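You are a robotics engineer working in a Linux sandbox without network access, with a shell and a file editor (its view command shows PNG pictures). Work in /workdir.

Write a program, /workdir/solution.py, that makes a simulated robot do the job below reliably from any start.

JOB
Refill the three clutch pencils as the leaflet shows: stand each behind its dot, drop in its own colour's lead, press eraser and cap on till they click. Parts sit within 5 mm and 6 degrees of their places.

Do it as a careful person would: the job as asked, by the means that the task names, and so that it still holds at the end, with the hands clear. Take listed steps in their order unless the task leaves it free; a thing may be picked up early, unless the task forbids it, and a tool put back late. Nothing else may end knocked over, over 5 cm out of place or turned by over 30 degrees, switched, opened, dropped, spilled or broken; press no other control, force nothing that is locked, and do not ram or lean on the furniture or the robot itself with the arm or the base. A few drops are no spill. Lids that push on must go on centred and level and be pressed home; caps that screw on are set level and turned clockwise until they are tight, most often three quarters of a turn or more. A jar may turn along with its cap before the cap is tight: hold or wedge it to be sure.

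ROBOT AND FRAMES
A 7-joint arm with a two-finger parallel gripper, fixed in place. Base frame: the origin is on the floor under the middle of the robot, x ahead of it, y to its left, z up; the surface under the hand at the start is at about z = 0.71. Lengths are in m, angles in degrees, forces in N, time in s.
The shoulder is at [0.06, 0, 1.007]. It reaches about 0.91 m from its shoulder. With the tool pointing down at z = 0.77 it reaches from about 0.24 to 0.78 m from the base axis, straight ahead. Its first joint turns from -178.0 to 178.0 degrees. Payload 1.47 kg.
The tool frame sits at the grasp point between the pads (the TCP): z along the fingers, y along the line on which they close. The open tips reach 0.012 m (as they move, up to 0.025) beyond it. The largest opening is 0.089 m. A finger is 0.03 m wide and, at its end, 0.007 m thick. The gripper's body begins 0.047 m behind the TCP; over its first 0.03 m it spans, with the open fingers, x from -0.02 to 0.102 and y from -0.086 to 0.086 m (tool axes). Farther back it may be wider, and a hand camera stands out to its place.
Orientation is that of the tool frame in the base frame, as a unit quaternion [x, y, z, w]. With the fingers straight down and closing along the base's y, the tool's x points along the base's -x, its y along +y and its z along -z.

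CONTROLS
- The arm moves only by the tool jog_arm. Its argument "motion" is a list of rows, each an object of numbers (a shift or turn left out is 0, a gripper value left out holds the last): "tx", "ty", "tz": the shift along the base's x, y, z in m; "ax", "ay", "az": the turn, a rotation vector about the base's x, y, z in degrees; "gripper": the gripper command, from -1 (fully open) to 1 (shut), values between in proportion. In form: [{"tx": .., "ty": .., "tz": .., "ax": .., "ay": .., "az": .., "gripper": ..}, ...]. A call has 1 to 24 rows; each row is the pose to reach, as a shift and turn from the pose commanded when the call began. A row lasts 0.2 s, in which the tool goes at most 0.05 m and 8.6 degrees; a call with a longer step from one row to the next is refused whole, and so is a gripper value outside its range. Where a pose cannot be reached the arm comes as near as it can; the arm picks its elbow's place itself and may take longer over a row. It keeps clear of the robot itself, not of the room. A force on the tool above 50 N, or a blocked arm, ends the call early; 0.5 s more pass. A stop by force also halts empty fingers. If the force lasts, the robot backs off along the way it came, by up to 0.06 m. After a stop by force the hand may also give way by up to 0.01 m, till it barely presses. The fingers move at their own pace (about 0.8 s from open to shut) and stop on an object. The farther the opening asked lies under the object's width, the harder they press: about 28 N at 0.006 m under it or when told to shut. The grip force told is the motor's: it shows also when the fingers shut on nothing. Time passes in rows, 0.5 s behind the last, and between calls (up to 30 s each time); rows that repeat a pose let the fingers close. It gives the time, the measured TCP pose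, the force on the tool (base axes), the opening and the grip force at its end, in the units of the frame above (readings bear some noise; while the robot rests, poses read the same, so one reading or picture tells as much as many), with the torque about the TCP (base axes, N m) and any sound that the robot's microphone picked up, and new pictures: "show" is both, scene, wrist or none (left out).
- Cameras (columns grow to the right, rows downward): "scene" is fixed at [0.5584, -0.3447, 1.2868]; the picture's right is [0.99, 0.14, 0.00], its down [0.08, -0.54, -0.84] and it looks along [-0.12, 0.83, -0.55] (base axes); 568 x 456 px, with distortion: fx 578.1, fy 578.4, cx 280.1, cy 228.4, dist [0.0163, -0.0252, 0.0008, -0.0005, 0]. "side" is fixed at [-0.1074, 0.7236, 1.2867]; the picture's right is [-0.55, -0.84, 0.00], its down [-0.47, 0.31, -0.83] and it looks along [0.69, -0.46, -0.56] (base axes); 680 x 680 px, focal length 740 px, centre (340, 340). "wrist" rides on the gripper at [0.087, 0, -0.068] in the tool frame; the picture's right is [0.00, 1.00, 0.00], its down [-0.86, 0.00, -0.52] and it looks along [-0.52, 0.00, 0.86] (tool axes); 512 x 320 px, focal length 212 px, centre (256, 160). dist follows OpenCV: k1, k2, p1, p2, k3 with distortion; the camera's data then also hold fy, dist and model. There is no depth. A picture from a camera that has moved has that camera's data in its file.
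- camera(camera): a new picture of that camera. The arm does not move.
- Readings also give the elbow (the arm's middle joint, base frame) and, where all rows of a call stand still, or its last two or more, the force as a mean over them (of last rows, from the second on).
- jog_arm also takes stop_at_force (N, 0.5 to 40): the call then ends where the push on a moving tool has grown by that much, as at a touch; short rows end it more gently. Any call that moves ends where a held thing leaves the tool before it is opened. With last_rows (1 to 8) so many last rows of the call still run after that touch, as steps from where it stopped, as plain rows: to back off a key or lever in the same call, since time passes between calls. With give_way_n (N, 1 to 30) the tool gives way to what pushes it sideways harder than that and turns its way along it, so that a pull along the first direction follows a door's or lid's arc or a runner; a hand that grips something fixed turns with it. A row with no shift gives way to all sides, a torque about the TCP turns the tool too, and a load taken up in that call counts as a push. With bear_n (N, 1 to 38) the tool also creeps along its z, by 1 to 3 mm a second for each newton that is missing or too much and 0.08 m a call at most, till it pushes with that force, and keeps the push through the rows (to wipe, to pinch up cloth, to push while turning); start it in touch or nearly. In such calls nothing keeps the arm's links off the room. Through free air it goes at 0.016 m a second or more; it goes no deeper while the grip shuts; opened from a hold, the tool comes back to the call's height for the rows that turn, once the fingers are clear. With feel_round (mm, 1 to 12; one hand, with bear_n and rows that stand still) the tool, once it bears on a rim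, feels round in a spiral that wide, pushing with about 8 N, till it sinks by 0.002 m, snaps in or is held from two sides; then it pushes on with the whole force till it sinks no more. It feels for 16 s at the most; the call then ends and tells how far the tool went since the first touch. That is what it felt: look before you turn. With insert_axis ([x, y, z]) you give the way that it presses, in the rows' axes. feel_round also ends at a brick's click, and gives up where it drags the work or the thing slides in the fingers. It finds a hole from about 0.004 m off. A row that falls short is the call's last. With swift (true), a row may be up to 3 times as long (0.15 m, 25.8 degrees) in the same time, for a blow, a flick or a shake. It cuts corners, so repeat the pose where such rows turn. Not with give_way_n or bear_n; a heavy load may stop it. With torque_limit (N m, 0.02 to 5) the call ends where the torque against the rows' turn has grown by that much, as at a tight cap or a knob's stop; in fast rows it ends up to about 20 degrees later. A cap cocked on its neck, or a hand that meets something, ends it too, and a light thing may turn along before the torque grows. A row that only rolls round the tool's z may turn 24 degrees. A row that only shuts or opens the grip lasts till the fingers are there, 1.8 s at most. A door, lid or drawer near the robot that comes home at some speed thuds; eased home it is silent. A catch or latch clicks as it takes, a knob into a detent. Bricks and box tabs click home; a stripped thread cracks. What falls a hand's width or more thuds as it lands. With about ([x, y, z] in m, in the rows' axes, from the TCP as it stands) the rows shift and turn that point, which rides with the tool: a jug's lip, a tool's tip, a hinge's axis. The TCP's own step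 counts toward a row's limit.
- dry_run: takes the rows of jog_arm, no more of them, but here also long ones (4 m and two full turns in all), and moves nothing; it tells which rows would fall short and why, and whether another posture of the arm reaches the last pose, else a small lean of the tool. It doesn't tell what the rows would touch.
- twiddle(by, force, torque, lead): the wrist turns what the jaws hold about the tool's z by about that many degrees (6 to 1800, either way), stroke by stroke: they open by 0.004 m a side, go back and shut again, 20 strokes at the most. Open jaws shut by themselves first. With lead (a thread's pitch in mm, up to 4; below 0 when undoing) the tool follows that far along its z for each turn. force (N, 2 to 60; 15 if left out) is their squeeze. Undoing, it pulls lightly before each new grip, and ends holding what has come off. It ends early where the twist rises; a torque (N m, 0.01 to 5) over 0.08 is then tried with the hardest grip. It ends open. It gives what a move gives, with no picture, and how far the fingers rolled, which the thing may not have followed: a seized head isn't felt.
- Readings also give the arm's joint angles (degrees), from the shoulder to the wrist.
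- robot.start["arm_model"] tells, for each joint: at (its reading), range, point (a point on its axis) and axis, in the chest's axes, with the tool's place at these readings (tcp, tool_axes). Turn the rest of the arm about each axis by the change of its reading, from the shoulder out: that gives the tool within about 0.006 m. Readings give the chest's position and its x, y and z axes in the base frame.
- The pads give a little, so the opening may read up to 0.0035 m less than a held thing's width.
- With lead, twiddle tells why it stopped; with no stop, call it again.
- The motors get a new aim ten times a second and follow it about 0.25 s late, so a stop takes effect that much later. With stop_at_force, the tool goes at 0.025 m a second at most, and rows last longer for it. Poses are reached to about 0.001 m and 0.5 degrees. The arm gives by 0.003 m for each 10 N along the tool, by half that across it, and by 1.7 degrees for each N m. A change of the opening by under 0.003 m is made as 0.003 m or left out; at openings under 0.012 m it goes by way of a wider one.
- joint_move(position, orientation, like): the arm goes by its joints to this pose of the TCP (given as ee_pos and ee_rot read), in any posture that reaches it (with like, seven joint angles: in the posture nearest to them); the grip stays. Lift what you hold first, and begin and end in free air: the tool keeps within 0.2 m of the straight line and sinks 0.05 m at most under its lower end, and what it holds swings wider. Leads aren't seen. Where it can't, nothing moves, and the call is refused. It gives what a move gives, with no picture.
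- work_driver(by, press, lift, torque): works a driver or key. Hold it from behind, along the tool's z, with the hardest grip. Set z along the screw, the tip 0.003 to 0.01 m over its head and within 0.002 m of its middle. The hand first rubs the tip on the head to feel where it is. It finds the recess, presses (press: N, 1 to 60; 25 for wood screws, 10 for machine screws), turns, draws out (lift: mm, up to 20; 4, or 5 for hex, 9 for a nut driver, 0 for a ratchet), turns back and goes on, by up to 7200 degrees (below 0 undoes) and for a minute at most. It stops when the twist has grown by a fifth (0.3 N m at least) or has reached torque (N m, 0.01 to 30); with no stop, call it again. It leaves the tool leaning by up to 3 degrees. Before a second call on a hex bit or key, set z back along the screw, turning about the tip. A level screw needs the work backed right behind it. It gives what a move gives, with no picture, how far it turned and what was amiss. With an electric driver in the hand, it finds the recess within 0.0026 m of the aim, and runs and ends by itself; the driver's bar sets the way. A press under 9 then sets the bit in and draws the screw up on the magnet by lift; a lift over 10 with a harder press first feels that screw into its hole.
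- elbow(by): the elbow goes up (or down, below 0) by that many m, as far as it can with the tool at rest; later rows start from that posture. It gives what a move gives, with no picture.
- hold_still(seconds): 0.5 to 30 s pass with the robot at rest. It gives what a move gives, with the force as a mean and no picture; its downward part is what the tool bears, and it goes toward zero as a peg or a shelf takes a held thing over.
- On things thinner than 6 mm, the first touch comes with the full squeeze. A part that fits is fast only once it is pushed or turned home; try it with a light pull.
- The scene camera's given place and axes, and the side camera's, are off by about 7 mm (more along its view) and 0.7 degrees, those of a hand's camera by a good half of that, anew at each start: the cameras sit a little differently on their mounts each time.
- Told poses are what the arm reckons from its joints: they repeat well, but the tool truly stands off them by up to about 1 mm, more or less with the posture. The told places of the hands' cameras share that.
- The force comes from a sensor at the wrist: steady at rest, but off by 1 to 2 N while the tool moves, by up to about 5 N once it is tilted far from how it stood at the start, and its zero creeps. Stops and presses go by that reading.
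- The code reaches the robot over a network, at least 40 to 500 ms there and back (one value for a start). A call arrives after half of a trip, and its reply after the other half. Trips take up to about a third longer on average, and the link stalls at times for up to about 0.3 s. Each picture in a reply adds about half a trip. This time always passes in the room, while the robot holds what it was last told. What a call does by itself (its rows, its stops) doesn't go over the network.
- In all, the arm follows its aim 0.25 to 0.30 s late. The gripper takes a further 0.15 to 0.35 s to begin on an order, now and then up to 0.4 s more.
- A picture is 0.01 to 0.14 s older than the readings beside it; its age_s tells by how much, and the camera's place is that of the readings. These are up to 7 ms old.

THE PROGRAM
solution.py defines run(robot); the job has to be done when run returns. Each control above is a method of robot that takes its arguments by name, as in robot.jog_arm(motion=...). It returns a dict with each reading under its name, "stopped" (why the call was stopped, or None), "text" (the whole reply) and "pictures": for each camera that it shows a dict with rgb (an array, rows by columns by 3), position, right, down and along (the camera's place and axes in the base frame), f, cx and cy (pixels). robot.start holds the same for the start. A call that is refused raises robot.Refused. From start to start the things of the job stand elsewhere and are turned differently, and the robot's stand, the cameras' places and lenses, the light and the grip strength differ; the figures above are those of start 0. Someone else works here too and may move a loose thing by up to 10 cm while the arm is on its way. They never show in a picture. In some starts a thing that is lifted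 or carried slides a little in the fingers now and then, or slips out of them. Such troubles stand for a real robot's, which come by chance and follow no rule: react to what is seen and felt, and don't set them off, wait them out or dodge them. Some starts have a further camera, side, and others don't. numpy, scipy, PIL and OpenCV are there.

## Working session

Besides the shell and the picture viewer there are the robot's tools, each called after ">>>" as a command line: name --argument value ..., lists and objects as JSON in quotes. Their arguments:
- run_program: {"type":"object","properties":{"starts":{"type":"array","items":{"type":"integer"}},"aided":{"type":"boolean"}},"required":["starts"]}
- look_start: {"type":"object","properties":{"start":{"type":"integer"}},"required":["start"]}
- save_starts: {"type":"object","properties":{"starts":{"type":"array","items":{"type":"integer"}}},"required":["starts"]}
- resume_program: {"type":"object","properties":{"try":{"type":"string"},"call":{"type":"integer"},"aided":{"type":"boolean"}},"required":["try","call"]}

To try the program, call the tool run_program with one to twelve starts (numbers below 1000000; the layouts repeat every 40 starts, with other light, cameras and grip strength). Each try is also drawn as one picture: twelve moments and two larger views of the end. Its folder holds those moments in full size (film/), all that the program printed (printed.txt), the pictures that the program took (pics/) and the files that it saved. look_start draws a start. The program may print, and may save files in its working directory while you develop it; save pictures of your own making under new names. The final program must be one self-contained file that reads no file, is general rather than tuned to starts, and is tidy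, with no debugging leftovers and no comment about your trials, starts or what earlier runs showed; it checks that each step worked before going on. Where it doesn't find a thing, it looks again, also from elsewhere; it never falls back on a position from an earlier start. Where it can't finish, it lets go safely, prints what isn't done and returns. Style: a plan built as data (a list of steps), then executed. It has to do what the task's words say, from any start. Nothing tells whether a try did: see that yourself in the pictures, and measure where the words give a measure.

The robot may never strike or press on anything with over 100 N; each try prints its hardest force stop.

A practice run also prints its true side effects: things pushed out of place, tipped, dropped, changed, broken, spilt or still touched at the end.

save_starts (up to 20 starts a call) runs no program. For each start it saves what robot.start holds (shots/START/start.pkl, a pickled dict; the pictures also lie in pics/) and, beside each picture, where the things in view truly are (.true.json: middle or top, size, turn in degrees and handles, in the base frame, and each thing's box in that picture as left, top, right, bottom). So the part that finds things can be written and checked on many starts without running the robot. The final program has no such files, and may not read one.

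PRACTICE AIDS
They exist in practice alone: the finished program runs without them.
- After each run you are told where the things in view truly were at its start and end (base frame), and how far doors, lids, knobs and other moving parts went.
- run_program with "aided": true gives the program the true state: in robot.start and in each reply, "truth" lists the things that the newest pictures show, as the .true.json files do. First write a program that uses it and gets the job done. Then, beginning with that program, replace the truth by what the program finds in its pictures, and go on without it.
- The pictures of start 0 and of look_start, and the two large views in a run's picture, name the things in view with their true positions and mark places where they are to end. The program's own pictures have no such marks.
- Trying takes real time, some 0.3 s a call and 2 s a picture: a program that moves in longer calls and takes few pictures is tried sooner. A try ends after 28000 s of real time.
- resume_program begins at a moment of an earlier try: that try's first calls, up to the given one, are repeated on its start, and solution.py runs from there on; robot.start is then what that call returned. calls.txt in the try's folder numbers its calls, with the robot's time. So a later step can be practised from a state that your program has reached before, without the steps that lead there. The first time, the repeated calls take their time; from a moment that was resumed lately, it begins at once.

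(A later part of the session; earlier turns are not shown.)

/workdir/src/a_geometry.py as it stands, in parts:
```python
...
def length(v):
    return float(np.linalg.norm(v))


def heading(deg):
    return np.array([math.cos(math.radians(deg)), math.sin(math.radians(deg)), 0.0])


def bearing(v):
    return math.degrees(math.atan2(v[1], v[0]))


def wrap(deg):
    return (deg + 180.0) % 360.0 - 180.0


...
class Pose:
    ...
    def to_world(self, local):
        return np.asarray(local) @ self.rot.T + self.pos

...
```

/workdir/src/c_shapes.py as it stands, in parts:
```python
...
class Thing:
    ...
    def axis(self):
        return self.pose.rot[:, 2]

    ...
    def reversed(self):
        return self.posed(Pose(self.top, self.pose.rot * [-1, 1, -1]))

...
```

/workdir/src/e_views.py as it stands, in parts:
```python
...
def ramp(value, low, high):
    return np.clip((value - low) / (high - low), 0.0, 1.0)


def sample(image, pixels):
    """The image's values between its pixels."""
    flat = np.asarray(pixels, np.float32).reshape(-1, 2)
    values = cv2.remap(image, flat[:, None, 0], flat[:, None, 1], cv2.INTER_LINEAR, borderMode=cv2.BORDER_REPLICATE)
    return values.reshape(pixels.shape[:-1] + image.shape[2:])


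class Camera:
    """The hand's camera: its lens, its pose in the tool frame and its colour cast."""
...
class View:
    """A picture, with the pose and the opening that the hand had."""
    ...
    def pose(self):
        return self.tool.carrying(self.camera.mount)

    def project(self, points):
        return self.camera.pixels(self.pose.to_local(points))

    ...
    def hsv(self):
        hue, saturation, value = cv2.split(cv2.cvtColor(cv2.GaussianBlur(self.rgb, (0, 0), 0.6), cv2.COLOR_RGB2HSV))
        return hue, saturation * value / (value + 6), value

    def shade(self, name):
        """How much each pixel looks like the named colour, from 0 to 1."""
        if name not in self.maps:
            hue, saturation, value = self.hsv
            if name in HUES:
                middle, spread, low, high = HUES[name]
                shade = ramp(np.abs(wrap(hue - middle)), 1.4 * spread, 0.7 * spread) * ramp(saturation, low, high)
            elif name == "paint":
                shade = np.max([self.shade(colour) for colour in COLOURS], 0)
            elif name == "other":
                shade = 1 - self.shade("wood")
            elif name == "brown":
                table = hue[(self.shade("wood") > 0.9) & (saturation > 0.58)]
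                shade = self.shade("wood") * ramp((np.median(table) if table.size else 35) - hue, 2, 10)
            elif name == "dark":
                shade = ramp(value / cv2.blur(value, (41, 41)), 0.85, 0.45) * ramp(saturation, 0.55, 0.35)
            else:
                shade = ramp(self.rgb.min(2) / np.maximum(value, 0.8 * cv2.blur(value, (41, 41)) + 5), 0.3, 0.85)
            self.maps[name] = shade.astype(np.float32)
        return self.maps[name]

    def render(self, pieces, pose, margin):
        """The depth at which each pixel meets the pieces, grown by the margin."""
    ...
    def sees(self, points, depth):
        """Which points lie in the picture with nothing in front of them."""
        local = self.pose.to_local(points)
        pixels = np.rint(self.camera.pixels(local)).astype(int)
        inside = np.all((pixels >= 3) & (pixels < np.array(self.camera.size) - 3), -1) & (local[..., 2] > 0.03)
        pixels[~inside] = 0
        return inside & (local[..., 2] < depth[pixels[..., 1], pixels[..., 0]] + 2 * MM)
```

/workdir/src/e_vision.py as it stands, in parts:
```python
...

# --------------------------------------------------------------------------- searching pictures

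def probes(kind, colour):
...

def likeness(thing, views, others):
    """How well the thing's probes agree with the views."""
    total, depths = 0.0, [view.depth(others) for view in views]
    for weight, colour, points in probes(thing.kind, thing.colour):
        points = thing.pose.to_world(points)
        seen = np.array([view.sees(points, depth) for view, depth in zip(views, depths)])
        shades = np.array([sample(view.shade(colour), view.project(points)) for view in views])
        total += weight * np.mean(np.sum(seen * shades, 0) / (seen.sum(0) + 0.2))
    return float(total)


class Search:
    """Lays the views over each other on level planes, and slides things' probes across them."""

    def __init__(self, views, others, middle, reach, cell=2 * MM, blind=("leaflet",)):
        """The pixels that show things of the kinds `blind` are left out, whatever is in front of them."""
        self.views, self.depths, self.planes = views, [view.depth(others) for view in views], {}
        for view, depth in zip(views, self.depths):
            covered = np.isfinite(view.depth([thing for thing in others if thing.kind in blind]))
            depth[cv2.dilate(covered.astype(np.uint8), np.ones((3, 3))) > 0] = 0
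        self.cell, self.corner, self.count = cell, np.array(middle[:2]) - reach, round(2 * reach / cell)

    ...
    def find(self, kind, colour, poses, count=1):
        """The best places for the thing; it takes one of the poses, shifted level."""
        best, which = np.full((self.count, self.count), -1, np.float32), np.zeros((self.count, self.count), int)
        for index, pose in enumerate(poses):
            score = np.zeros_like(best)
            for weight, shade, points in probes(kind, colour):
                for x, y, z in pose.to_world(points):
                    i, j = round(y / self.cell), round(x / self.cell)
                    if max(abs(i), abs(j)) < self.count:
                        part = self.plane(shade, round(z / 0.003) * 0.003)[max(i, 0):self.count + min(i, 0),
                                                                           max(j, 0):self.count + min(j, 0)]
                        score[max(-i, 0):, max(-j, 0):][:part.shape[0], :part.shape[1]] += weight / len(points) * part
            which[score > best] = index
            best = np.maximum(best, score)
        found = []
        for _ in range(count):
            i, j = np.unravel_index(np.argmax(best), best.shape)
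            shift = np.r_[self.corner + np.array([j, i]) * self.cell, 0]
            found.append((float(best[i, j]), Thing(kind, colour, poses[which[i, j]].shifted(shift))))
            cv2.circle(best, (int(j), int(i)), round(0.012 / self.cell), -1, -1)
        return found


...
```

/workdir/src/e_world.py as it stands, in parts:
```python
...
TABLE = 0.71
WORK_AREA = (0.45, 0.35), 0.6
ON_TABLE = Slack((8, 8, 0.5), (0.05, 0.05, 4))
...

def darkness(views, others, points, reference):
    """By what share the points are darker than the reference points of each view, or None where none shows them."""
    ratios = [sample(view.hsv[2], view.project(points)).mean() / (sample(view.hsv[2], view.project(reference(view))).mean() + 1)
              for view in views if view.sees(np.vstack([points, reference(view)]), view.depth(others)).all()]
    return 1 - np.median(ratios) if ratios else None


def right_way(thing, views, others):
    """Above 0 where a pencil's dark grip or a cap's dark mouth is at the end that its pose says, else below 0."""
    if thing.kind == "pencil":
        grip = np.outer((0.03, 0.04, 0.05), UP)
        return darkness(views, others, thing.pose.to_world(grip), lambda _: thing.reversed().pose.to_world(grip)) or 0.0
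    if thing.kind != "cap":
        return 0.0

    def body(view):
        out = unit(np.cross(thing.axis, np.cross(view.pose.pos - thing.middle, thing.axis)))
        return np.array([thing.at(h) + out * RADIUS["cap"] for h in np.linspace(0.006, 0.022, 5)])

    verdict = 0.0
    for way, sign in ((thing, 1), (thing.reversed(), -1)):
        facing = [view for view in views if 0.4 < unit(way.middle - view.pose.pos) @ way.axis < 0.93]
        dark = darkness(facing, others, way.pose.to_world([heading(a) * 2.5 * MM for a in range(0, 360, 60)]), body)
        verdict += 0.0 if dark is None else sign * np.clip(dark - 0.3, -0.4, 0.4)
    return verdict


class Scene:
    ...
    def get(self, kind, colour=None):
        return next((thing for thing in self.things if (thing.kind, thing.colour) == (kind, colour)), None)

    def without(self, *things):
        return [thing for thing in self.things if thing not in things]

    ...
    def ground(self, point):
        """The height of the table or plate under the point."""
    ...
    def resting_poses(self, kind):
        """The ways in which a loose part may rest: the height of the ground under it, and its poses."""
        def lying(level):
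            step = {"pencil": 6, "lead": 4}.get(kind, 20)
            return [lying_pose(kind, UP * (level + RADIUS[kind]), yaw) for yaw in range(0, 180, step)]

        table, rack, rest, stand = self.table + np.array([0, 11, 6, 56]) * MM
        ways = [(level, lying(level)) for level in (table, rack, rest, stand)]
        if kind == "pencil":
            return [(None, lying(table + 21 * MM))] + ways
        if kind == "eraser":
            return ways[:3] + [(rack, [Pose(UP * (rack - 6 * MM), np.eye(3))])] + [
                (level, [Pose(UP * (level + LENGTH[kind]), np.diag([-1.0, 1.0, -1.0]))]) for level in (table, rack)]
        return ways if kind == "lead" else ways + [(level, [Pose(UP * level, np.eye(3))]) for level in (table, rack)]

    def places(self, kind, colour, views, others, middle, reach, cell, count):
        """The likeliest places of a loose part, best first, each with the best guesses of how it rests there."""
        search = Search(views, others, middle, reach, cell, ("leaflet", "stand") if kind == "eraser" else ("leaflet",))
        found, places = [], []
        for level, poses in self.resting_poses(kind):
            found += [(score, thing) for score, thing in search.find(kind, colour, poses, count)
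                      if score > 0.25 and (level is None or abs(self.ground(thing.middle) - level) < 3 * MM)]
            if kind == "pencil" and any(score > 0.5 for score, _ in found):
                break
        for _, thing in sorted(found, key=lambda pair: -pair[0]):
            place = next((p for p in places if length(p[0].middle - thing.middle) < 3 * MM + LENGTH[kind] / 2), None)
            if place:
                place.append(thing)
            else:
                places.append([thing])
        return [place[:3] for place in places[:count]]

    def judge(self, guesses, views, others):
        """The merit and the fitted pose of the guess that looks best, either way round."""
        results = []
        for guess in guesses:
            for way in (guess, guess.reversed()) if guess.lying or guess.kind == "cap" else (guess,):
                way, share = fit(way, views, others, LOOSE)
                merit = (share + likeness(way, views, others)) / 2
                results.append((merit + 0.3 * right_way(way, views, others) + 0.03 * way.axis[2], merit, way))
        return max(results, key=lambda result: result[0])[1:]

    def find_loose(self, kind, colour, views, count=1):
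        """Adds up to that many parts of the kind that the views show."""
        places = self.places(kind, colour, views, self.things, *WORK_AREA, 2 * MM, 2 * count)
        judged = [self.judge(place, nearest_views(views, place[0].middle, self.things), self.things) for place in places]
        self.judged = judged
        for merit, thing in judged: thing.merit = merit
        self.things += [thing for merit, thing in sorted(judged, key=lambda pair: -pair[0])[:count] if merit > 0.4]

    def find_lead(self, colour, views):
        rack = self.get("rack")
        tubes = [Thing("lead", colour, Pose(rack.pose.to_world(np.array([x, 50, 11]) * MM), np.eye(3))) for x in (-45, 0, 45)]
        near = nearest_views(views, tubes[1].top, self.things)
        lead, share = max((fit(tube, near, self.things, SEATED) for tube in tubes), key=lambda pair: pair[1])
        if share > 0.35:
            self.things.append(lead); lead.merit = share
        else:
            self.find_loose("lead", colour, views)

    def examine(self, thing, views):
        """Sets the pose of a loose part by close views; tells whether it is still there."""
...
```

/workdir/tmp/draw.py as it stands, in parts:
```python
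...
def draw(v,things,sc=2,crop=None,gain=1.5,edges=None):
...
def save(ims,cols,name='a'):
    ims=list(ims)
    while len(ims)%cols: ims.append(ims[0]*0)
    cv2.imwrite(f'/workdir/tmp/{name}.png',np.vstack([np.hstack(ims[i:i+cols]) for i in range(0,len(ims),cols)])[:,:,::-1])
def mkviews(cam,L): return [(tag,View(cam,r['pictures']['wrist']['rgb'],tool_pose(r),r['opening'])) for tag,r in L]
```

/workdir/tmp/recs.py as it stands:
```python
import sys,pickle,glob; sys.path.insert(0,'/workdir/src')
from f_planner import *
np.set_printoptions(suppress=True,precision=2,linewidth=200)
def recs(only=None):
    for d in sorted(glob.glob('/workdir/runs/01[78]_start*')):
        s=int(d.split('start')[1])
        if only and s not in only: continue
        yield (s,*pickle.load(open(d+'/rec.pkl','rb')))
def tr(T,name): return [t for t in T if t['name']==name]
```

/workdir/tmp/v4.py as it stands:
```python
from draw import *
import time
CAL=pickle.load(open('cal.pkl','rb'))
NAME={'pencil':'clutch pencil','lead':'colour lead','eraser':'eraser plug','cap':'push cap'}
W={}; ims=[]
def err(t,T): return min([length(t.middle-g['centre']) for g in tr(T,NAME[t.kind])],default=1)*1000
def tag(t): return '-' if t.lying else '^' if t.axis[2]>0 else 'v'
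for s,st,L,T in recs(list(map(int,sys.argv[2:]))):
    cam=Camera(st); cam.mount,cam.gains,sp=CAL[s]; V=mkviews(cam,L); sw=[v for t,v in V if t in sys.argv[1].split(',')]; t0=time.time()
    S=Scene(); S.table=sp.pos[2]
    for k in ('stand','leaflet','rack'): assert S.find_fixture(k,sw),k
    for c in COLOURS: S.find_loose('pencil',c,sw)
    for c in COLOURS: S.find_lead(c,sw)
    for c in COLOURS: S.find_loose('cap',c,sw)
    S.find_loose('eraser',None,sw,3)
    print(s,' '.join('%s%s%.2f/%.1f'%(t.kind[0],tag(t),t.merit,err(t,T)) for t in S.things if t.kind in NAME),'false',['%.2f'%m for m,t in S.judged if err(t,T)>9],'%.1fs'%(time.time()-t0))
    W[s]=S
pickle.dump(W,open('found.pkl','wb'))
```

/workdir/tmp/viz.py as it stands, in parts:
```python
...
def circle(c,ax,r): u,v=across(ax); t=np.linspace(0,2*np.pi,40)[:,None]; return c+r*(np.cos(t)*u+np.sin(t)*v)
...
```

View /workdir/tmp/a.png

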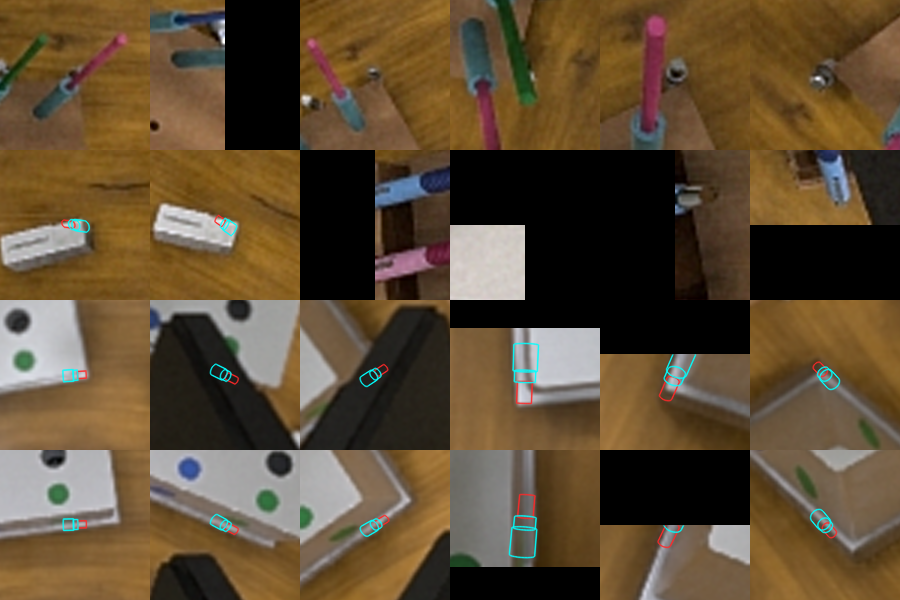

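```bash
cd /workdir; python - <<'E'
p='/workdir/src/e_vision.py'; s=open(p).read()
s=s.replace('''        found = []
        for _ in range(count):''','''        found, best = [], np.pad(best[8:-8, 8:-8], 8, constant_values=-1)
        for _ in range(count):''')
s=s.replace("np.ones((3, 3))) > 0] = 0","np.ones((5, 5))) > 0] = 0")
open(p,'w').write(s)
p='/workdir/src/e_world.py'; s=open(p).read()
s=s.replace('''                      if score > 0.25 and (level is None or abs(self.ground(thing.middle) - level) < 3 * MM)]''','''                      if score > 0.25 and self.may_rest(thing, level)]''')
s=s.replace('''    def places(self''','''    def may_rest(self, thing, level):
        if level is not None and abs(self.ground(thing.middle) - level) > 3 * MM:
            return False
        if thing.kind != "eraser" or thing.lying:
            return True
        holes = self.get("rack").pose.to_world(np.outer((-45, 0, 45), (MM, 0, 0)))
        return (thing.axis[2] > 0) == (np.linalg.norm((holes - thing.middle)[:, :2], axis=1).min() < 5 * MM)

    def places(self''')
open(p,'w').write(s)
E
cd tmp; python v4.py sweep,rack 2>&1 | grep -v Warn | sed 's/.*c[-^v][0-9./]* e/e/'; cat > v5.py <<'E'
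from draw import *
import time
CAL=pickle.load(open('cal.pkl','rb')); W=pickle.load(open('found.pkl','rb')); ims=[]
for s,st,L,T in recs():
    cam=Camera(st); cam.mount,cam.gains,sp=CAL[s]; V=mkviews(cam,L); S=W[s]; out=[]; t0=time.time()
    for k,kind,nm in (('e','eraser','eraser plug'),('p','cap','push cap')):
        al=[v for t,v in V if t==k]
        for i in range(0,len(al),2):
            vs=al[i:i+2]; C=[t for t in S.things if t.kind==kind and (k=='e' or t.lying)]
            t=min(C,key=lambda t:sum(length(v.project(t.middle)-(256,140))+1000*length(v.pose.pos-t.middle) for v in vs))
            ok=S.examine(t,vs); e=min((t.middle-g['centre'] for g in tr(T,nm)),key=length)*1000
            out.append('%s%.2f%s'%(k,t.merit,e.round(1))+(' rw%.2f'%right_way(t,vs,S.without(t)) if k=='p' else ''))
            ims.append(cv2.putText(draw(vs[0],[t],3,(t.middle,75)),'%d %.2f'%(s,t.merit),(2,12),0,.4,(255,255,0)))
            if k=='p': cv2.circle(ims[-1],tuple(((vs[0].project(t.pose.pos)-vs[0].project(t.middle))*3+75).astype(int).tolist()),3,(255,255,0),-1)
    print(s,*out,'%.1fs'%(time.time()-t0))
save(ims,10)
E
python v5.py
```

```text
e^0.74/1.3 e-0.70/2.7 ev0.60/5.7 false ['0.42', '0.40', '0.46'] 7.9s
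e-0.83/0.5 e^0.71/1.0 e^0.69/1.1 false ['0.30', '0.51', '0.50'] 6.2s
e-0.87/1.2 e-0.76/2.4 e-0.55/6.2 false ['0.29', '0.21', '0.44'] 6.0s
e-0.83/2.3 e-0.82/2.4 e-0.79/1.7 false ['0.05', '0.39', '0.23'] 6.0s
e^0.69/0.9 e-0.68/2.2 e-0.67/1.3 false ['0.12', '0.41', '0.45'] 6.0s
e-0.85/0.5 e-0.83/0.9 e-0.83/1.1 false ['0.23', '0.43', '0.42'] 5.5s
e-0.79/1.1 e-0.75/0.9 e-0.74/0.7 false ['0.43', '0.46', '0.46'] 5.7s
e-0.89/1.4 e-0.85/1.5 e-0.67/4.6 false ['0.32', '0.19', '0.45'] 5.8s
e-0.88/1.6 e-0.82/1.7 e-0.62/2.1 false ['0.25', '0.52', '0.48'] 5.8s
e-0.86/1.4 e-0.85/1.8 e-0.83/0.8 false ['0.31', '0.51', '0.09'] 5.4s
e-0.85/1.0 e-0.84/1.0 e-0.78/1.0 false ['0.33', '0.28', '0.30'] 5.7s
e-0.82/0.3 e-0.80/0.6 e-0.78/0.3 false ['0.22', '0.16', '0.45'] 6.3s
e-0.83/0.2 e-0.78/1.2 e-0.75/1.1 false ['0.47', '0.38', '0.21'] 5.3s
e-0.81/1.8 e-0.70/1.4 e-0.48/568.1 false ['0.48', '0.44', '0.47', '0.00'] 6.4s
41 e0.67[ 0.  -0.7  1.3] e0.58[-0.2  0.9  0.4] e0.58[ 1.   0.4 -0.4] p0.79[0.6 0.9 0.3] rw0.00 1.1s
43 e0.62[ 0.  -0.5 -0.1] e0.73[-0.7 -0.5  0.2] e0.86[-0.3 -0.4  0.3] p0.77[-0.2 -0.2 -0.4] rw0.30 1.0s
40 e0.83[ 0.9 -0.3  1.4] e0.47[ 3.3 -2.7  5.1] e0.77[ 0.5 -0.7  1.2] p0.68[ 0.8 -0.5 -0.2] rw0.02 p0.75[ 1.2 -1.  -0.4] rw0.01 1.3s
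42 e0.80[-0.6 -1.6  0.3] e0.80[ 0.2 -1.3  1.3] e0.76[-0.3 -1.8 -0.3] p0.88[-0.6 -1.1  0.2] rw0.00 1.0s
44 e0.73[-0.8  0.5  1.2] e0.66[-0.   0.7  0.5] e0.81[-0.4  0.3  0.5] p0.68[-0.3  1.2  0.2] rw0.44 0.8s
46 e0.78[0.3 0.4 0.5] e0.83[0.4 0.6 1.1] e0.68[-0.2 -2.2  0.4] p0.78[ 0.2 -0.1  0.5] rw0.00 0.8s
47 e0.73[ 0.4 -0.4 -0.1] e0.79[ 0.5  0.1 -0. ] e0.77[ 0.7 -0.8 -0.3] 0.7s
49 e0.56[-1.  -1.2  0.4] e0.84[-0.   0.1  1. ] e0.78[0.1 0.4 1.3] p0.80[-0.3  0.2  0.8] rw0.00 0.9s
51 e0.73[ 0.6 -0.1  1.5] e0.82[0.2 0.6 0.3] e0.66[0.1 0.3 0.1] 0.7s
52 e0.75[-0.  -0.4  0.1] e0.78[-0.1 -0.6  0.5] e0.38[-0.5 -1.1  0.6] p0.86[0.  0.1 0.9] rw0.00 0.9s
53 e0.73[ 0.6 -0.2 -0. ] e0.75[0.3 1.1 0.7] e0.75[0.4 0.  0.1] p0.80[0.4 0.8 0.6] rw0.00 0.9s
55 e0.76[ 0.2 -0.  -0.1] e0.80[-0.4  0.5  0.4] e0.82[ 0.1  0.2 -0.3] p0.79[-0.7  0.   0. ] rw0.00 0.9s
59 e0.67[-0.1 -0.4 -0.1] e0.71[ 0.5  0.7 -0.2] e0.78[ 0.   0.4 -0.1] p0.89[-0.   0.1 -0. ] rw0.00 0.9s
73 e0.81[ 0.2  0.3 -0.5] e0.75[-0.1  1.  -0.6] e0.77[-0.2 -0.5  0.9] 0.7s
```

View /workdir/tmp/a.png

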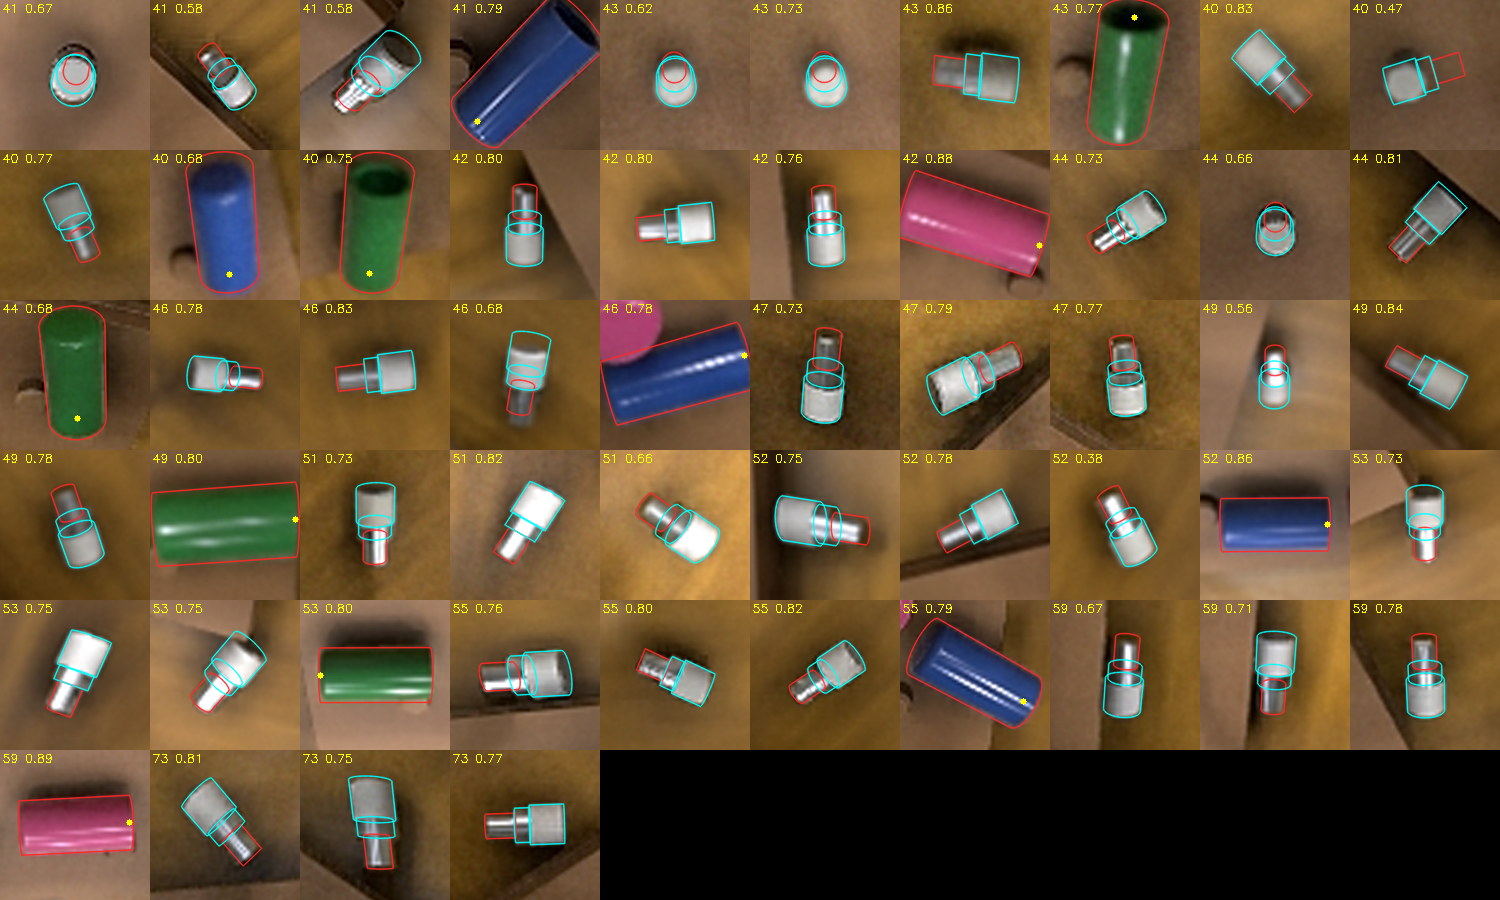

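```bash
cd /workdir; python - <<'E'
p='/workdir/src/e_views.py'; s=open(p).read()
s=s.replace("np.maximum(value, 0.8 * cv2.blur(value, (41, 41)) + 5), 0.3, 0.85)","np.maximum(self.rgb.max(2), 0.4 * cv2.blur(value, (41, 41)) + 5), 0.3, 0.9)")
open(p,'w').write(s)
p='/workdir/src/e_vision.py'; s=open(p).read()
old=s[s.index("def likeness("):s.index("class Search")]
s=s.replace(old,"")
s=s.replace('''# --------------------------------------------------------------------------- searching pictures
''','''def likeness(thing, views, others):
    """How much more of its colour the views show within a part's outline than round it."""
    scores = []
    for view in views:
        colour = "white" if thing.kind == "eraser" else thing.colour
        depth = view.render([piece for piece in thing.pieces if piece.colour == colour], thing.pose, 0.0)
        body, shown = np.isfinite(depth), depth < view.depth(others) + MM
        around = (cv2.dilate(shown.astype(np.uint8), np.ones((5, 5))) > 0) & ~body
        if shown.sum() > 5:
            scores.append(view.shade(colour)[shown].mean() - view.shade(colour)[around].mean())
    return float(np.mean(scores)) if scores else 0.0


# --------------------------------------------------------------------------- searching pictures
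''')
open(p,'w').write(s)
p='/workdir/src/e_world.py'; s=open(p).read()
old=s[s.index("def darkness("):s.index("def right_way")]
new='''def darkness(views, others, points, reference):
    """By what share the points are darker than the reference points of each view, or None where none shows them."""
    ratios = [np.percentile(sample(view.hsv[2], view.project(points)), 30) /
              (np.percentile(sample(view.hsv[2], view.project(reference(view))), 30) + 1)
              for view in views if view.sees(np.vstack([points, reference(view)]), view.depth(others)).all()]
    return 1 - np.median(ratios) if ratios else None


'''
s=s.replace(old,new)
s=s.replace("[heading(a) * 2.5 * MM for a in range(0, 360, 60)]","[heading(a) * 3.5 * MM for a in range(0, 360, 30)]")
s=s.replace('''            return ways[:3] + [(rack, [Pose(UP * (rack - 6 * MM), np.eye(3))])] + [
                (level, [Pose(UP * (level + LENGTH[kind]), np.diag([-1.0, 1.0, -1.0]))]) for level in (table, rack)]''','''            return ways[:3] + [(table, [Pose(UP * (table + LENGTH[kind]), np.diag([-1.0, 1.0, -1.0]))])]''')
old=s[s.index("    def may_rest("):s.index("    def places(")]
new='''    def racked(self, kind, colour):
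        """A part of the kind in each of the rack's places for it."""
        y, z = {"lead": (50, 11), "eraser": (0, 5), "cap": (-50, 11)}[kind]
        return [Thing(kind, colour, Pose(self.get("rack").pose.to_world(np.array([x, y, z]) * MM), np.eye(3)))
                for x in (-45, 0, 45)]

'''
s=s.replace(old,new)
s=s.replace("self.may_rest(thing, level)]","(level is None or abs(self.ground(thing.middle) - level) < 3 * MM)]")
s=s.replace('''        for _, thing in sorted(found, key=lambda pair: -pair[0]):''','''        if kind != "pencil":
            near = [thing for thing in self.racked(kind, colour) if length((thing.middle - middle)[:2]) < reach]
            found += [(1.0, thing) for thing in near if likeness(thing, views, others) > 0.2]
        for _, thing in sorted(found, key=lambda pair: -pair[0]):''')
s=s.replace('''        rack = self.get("rack")
        tubes = [Thing("lead", colour, Pose(rack.pose.to_world(np.array([x, 50, 11]) * MM), np.eye(3))) for x in (-45, 0, 45)]
''','''        tubes = self.racked("lead", colour)
''')
s=s.replace("self.places(kind, colour, views, self.things, *WORK_AREA, 2 * MM, 2 * count)","self.places(kind, colour, views, self.things, *WORK_AREA, 2 * MM, 3 * count)")
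s=s.replace("WORK_AREA = (0.45, 0.35), 0.6","WORK_AREA = np.array([0.45, 0.35, TABLE]), 0.6")
s=s.replace("merit + 0.3 * right_way(way, views, others) + 0.03 * way.axis[2]","merit + 0.3 * right_way(way, views, others) + 0.03 * way.axis[2] * (way.kind == \"cap\")")
open(p,'w').write(s)
E
cd tmp; python v4.py sweep,rack 2>&1 | grep -v Warn; python v5.py
```

```text
  scores.append(view.shade(colour)[shown].mean() - view.shade(colour)[around].mean())
  ret = ret.dtype.type(ret / rcount)
41 p-0.72/0.5 p-0.83/0.7 p-0.69/0.8 l^0.95/0.4 l^0.84/0.6 l^0.92/1.0 c^0.88/0.4 c-0.85/1.1 c^0.78/0.7 e^0.67/1.8 e-0.63/1.2 ev0.56/5.6 false ['0.31', '0.41', '0.33', '0.33', '0.33', '0.40'] 7.1s
43 p-0.69/0.5 p-0.74/1.0 p-0.63/0.4 l^0.81/1.0 l^0.63/0.7 l^0.83/0.8 c^0.82/1.2 c^0.64/0.9 c-0.79/0.8 e-0.69/0.3 e^0.62/1.4 e^0.60/1.6 false ['0.35', '0.45', '0.33', '0.52', '0.46', '0.36'] 7.2s
40 p-0.72/1.0 p-0.74/0.9 p-0.67/0.7 l^0.83/0.9 l^0.63/0.6 l^0.78/1.0 c^0.83/1.3 c-0.76/0.7 c-0.80/0.9 e-0.70/1.2 e-0.64/2.2 e^0.61/1.7 false ['0.35', '0.38', '0.36', '0.48', '0.56', '0.34'] 7.5s
42 p-0.77/0.9 p-0.80/1.2 p-0.73/0.8 l^0.80/2.4 l^0.69/2.2 l^0.79/1.8 c-0.86/1.8 c^0.67/1.5 c^0.82/2.0 e-0.69/2.2 e-0.65/2.5 e-0.60/1.8 false ['0.33', '0.35', '0.36', '0.34', '0.16', '0.26'] 7.1s
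44 p-0.73/0.7 p-0.79/0.8 p-0.69/0.9 l^0.94/1.7 l^0.85/1.1 l^0.89/1.4 c^0.83/0.4 c^0.67/1.0 c-0.87/1.1 e-0.68/0.8 e-0.62/2.0 e^0.61/1.4 false ['0.36', '0.27', '0.30', '0.33', '0.34', '0.34'] 6.9s
46 p-0.73/0.5 p-0.80/0.5 p-0.71/0.7 l^0.83/0.4 l^0.79/0.3 l^0.84/0.5 c^0.87/1.0 c-0.82/0.6 c^0.80/0.7 e-0.72/1.1 e-0.69/1.1 e-0.69/0.5 false ['0.39', '0.34', '0.28', '0.32', '0.34', '0.14'] 7.3s
47 p-0.74/0.9 p-0.81/1.2 p-0.67/0.5 l^0.91/0.4 l^0.84/0.5 l^0.88/0.6 c^0.87/0.6 c^0.75/0.7 c^0.85/0.5 e-0.67/1.0 e-0.59/0.7 e-0.58/0.9 false ['0.40', '0.33', '0.35', '0.29', '0.39', '0.33'] 8.2s
49 p-0.70/1.8 p-0.75/0.9 p-0.67/0.9 l^0.85/0.9 l^0.69/0.8 l^0.77/0.7 c^0.84/1.6 c^0.63/0.8 c-0.86/0.9 e-0.71/1.4 e-0.66/1.5 e-0.62/2.8 false ['0.39', '0.32', '0.46', '0.33', '0.34', '0.36'] 7.8s
51 p-0.71/0.8 p-0.78/0.8 p-0.68/0.7 l^0.82/0.5 l^0.70/0.4 l^0.80/0.3 c^0.82/1.5 c^0.61/0.7 c^0.76/1.1 e-0.71/1.6 e-0.64/1.8 e-0.57/387.3 false ['0.33', '0.36', '0.57', '0.39', '0.45', '0.34'] 7.9s
52 p-0.73/0.6 p-0.80/1.2 p-0.69/1.0 l^0.92/0.4 l^0.75/0.8 l^0.88/0.5 c^0.83/0.8 c-0.80/0.7 c^0.75/0.8 e-0.74/1.3 e-0.69/1.8 e-0.64/0.8 false ['0.35', '0.36', '0.37', '0.33', '0.16', '0.31'] 6.9s
53 p-0.72/1.1 p-0.82/1.2 p-0.69/1.1 l^0.91/1.4 l^0.81/0.9 l^0.87/1.5 c^0.84/0.1 c^0.66/1.1 c-0.84/0.9 e-0.70/0.9 e-0.66/1.0 e-0.60/1.0 false ['0.33', '0.32', '0.34', '0.24', '0.42', '0.34'] 7.3s
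55 p-0.75/0.8 p-0.80/1.0 p-0.76/0.7 l^0.90/0.7 l^0.78/0.7 l^0.86/0.8 c^0.85/0.6 c-0.87/0.6 c^0.85/0.8 e-0.69/0.4 e-0.67/0.6 e-0.66/0.4 false ['0.37', '0.35', '0.34', '0.32', '0.37', '0.39'] 8.3s
59 p-0.71/0.6 p-0.82/0.5 p-0.71/0.4 l^0.91/0.4 l^0.75/0.5 l^0.87/0.5 c-0.89/0.3 c^0.67/0.6 c^0.76/0.4 e-0.68/0.2 e-0.59/1.6 e-0.59/1.2 false ['0.31', '0.38', '0.35', '0.39', '0.34', '0.42'] 7.8s
73 p-0.76/1.2 p-0.80/0.9 p-0.74/0.8 l^0.89/1.1 l^0.82/0.7 l^0.88/1.0 c^0.86/1.3 c^0.72/1.3 c^0.81/1.3 e-0.70/1.2 e-0.68/1.8 ev0.48/0.6 false ['0.36', '0.36', '0.34', '0.40', '0.44', '0.33'] 9.1s
41 e0.54[ 0.2 -0.4  0.9] e0.48[-0.4  0.6  0.3] e0.52[ 0.6 -0.   0.5] p0.75[0.6 0.9 0.3] rw0.00 1.3s
43 e0.63[ 0.1 -0.4 -0.2] e0.59[-0.7 -0.4  0.2] e0.73[-0.3 -0.4  0.3] p0.76[-0.2 -0.2 -0.4] rw0.27 1.1s
40 e0.72[ 0.8 -0.3  1.2] e0.57[-0.6 -0.4  2.3] e0.67[ 0.4 -0.6  1.3] p0.67[ 0.8 -0.5 -0.2] rw0.03 p0.75[ 1.2 -1.  -0.4] rw0.09 1.6s
42 e0.63[-1.  -1.7  0.6] e0.73[ 0.2 -1.2  1.3] e0.64[-0.4 -1.8 -0.3] p0.87[-0.6 -1.1  0.2] rw0.00 1.1s
44 e0.69[-0.4  0.8  0.4] e0.64[0.1 0.8 0.3] e0.75[-0.3  0.3  0.4] p0.79[-0.3  1.2  0.2] rw0.42 1.3s
46 e0.71[0.3 0.4 0.5] e0.76[0.3 0.6 1.1] e0.68[0.5 0.4 0.9] p0.74[ 0.2 -0.1  0.5] rw0.00 1.0s
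47 e0.59[ 0.3 -0.5  0. ] e0.75[0.5 0.  0.1] e0.67[ 0.7 -0.8 -0.3] 0.6s
49 e0.51[-0.3  0.1  0.3] e0.76[-0.1  0.1  1. ] e0.67[0.1 0.3 1.4] p0.81[-0.3  0.2  0.8] rw0.00 0.9s
51 e0.65[-0.6 -0.2  1. ] e0.60[-0.3  0.6  0.1] e0.51[2.6 2.4 3.8] 0.6s
52 e0.61[-0.1 -0.4  0.1] e0.65[-0.1 -0.6  0.6] e0.35[-0.4 -1.1  0.6] p0.82[0.  0.1 0.9] rw0.00 0.9s
53 e0.62[ 0.6 -0.2  0.2] e0.57[0.3 1.1 0.7] e0.60[0.5 0.  0.1] p0.83[0.4 0.8 0.6] rw0.00 1.0s
55 e0.43[ 0.4  0.  -0.1] e0.76[-0.4  0.5  0.4] e0.77[ 0.1  0.2 -0.3] p0.75[-0.7  0.   0. ] rw0.00 1.0s
59 e0.61[ 0.  -0.4  0.1] e0.64[ 0.5  0.6 -0.1] e0.70[-0.   0.4 -0. ] p0.89[-0.   0.1 -0. ] rw0.00 0.9s
73 e0.66[ 0.2  0.3 -0.5] e0.50[-0.1 -0.4  1.5] e0.74[-0.2 -0.5  1. ] 0.8s
```

View /workdir/tmp/a.png

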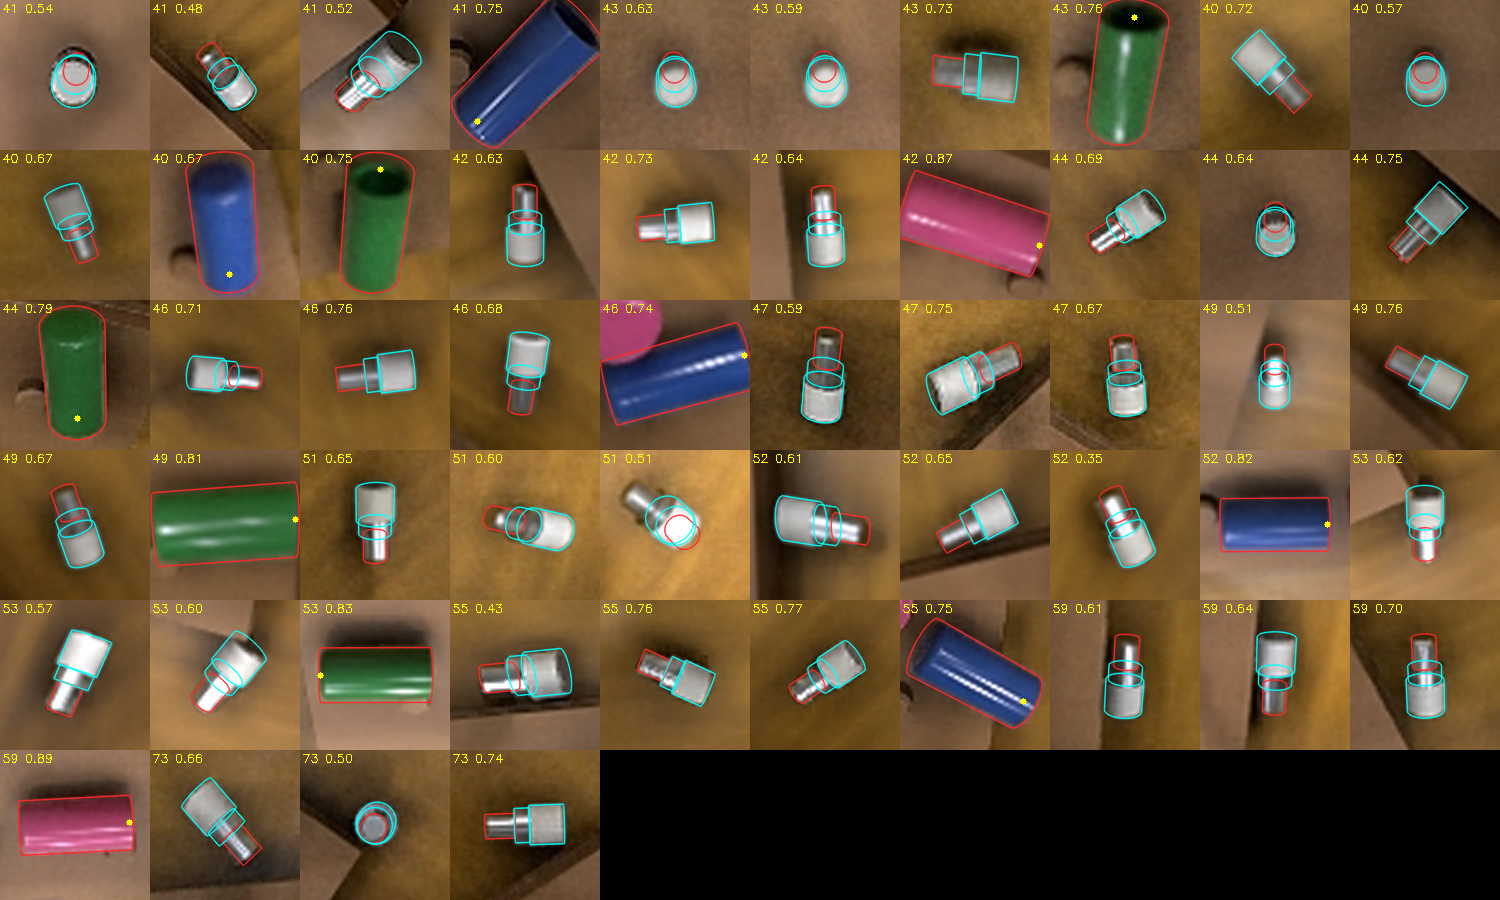

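```bash
cd /workdir/tmp; cat > v6.py <<'E'
from draw import *
import e_views, time
CAL=pickle.load(open('cal.pkl','rb')); W=pickle.load(open('found.pkl','rb')); ims=[]
VAR={'a.4':lambda v,val:ramp(v.rgb.min(2)/np.maximum(v.rgb.max(2),.4*cv2.blur(val,(41,41))+5),.3,.9),
 'a.7':lambda v,val:ramp(v.rgb.min(2)/np.maximum(v.rgb.max(2),.7*cv2.blur(val,(41,41))+5),.3,.9),
 'b.6':lambda v,val:ramp(v.rgb.min(2)/np.maximum(v.rgb.max(2),.6*cv2.blur(val,(41,41))+5),.45,.9),
 'c.5':lambda v,val:ramp(v.rgb[...,2]/np.maximum(v.rgb[...,0],.5*cv2.blur(val,(41,41))+5),.5,1.0),
 'd.5':lambda v,val:ramp(v.rgb[...,2]/np.maximum(v.rgb[...,0],.5*cv2.blur(val,(41,41))+5),.5,.85)}
R={k:[] for k in VAR}; N=[]
for s,st,L,T in recs():
    cam=Camera(st); cam.mount,cam.gains,sp=CAL[s]; V=mkviews(cam,L); S=W[s]
    al=[v for t,v in V if t=='e']; G=tr(T,'eraser plug'); O=[t for t in S.things if t.kind!='eraser']
    for i in range(0,len(al),2):
        vs=al[i:i+2]; g=min(G,key=lambda g:sum(length(v.project(np.array(g['centre']))-(256,140))+1000*length(v.pose.pos-g['centre']) for v in vs))
        if not 40<g['tilt']<140 or (s,i)==(52,4): continue
        N.append((s,i))
        for k,f in VAR.items():
            for v in vs: v.maps['white']=f(v,v.hsv[2]).astype(np.float32)
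            pl=S.places('eraser',None,vs,O,np.array(g['centre']),.025,MM,1)[0]; t=[t for t in pl if t.lying][0]
            res=[]
            for w in (t,t.reversed()):
                w,sh=fit(w,vs,O,LOOSE); res.append((sh,likeness(w,vs,O),w))
            res.sort(key=lambda r:-r[0]-r[1]); R[k].append((res[0][0],res[0][1],res[0][0]-res[1][0],res[0][1]-res[1][1],length(res[0][2].middle-g['centre'])*1000,bearing(res[0][2].axis)))
            if k=='c.5' and (s,i) in((49,0),(55,0),(41,2)):
                for v in vs: ims+=[draw(v,[],5,(t.middle,100)),draw(v,[res[0][2]],5,(t.middle,100)),draw(View(cam,np.dstack([v.maps['white']*160]*3),v.tool,0),[res[1][2]],5,(t.middle,100))]
ref=np.array(R['c.5'])[:,5]
for k in R:
    r=np.array(R[k]); print(k,'mean',r.mean(0)[:5],'low',np.sort(r,0)[:3,:4].T.round(2).tolist(),'differs',[N[i] for i in np.flatnonzero(abs(wrap(r[:,5]-ref))>30)])
save(ims,6)
E
python v6.py
```

```text
a.4 mean [0.66 0.65 0.3  0.21 1.01] low [[0.47, 0.48, 0.5], [0.45, 0.45, 0.48], [0.07, 0.11, 0.14], [0.07, 0.12, 0.14]] differs []
a.7 mean [0.63 0.66 0.28 0.22 1.05] low [[0.42, 0.44, 0.45], [0.46, 0.47, 0.49], [0.01, 0.1, 0.11], [0.06, 0.13, 0.16]] differs []
b.6 mean [0.63 0.73 0.28 0.25 1.01] low [[0.42, 0.44, 0.47], [0.53, 0.55, 0.55], [-0.01, 0.09, 0.13], [0.09, 0.15, 0.19]] differs []
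c.5 mean [0.64 0.69 0.3  0.23 0.88] low [[0.43, 0.45, 0.47], [0.53, 0.54, 0.64], [0.01, 0.11, 0.15], [0.14, 0.16, 0.17]] differs []
d.5 mean [0.63 0.75 0.27 0.25 1.12] low [[0.4, 0.44, 0.45], [0.51, 0.55, 0.55], [0.01, 0.05, 0.1], [-0.01, 0.1, 0.11]] differs []
```

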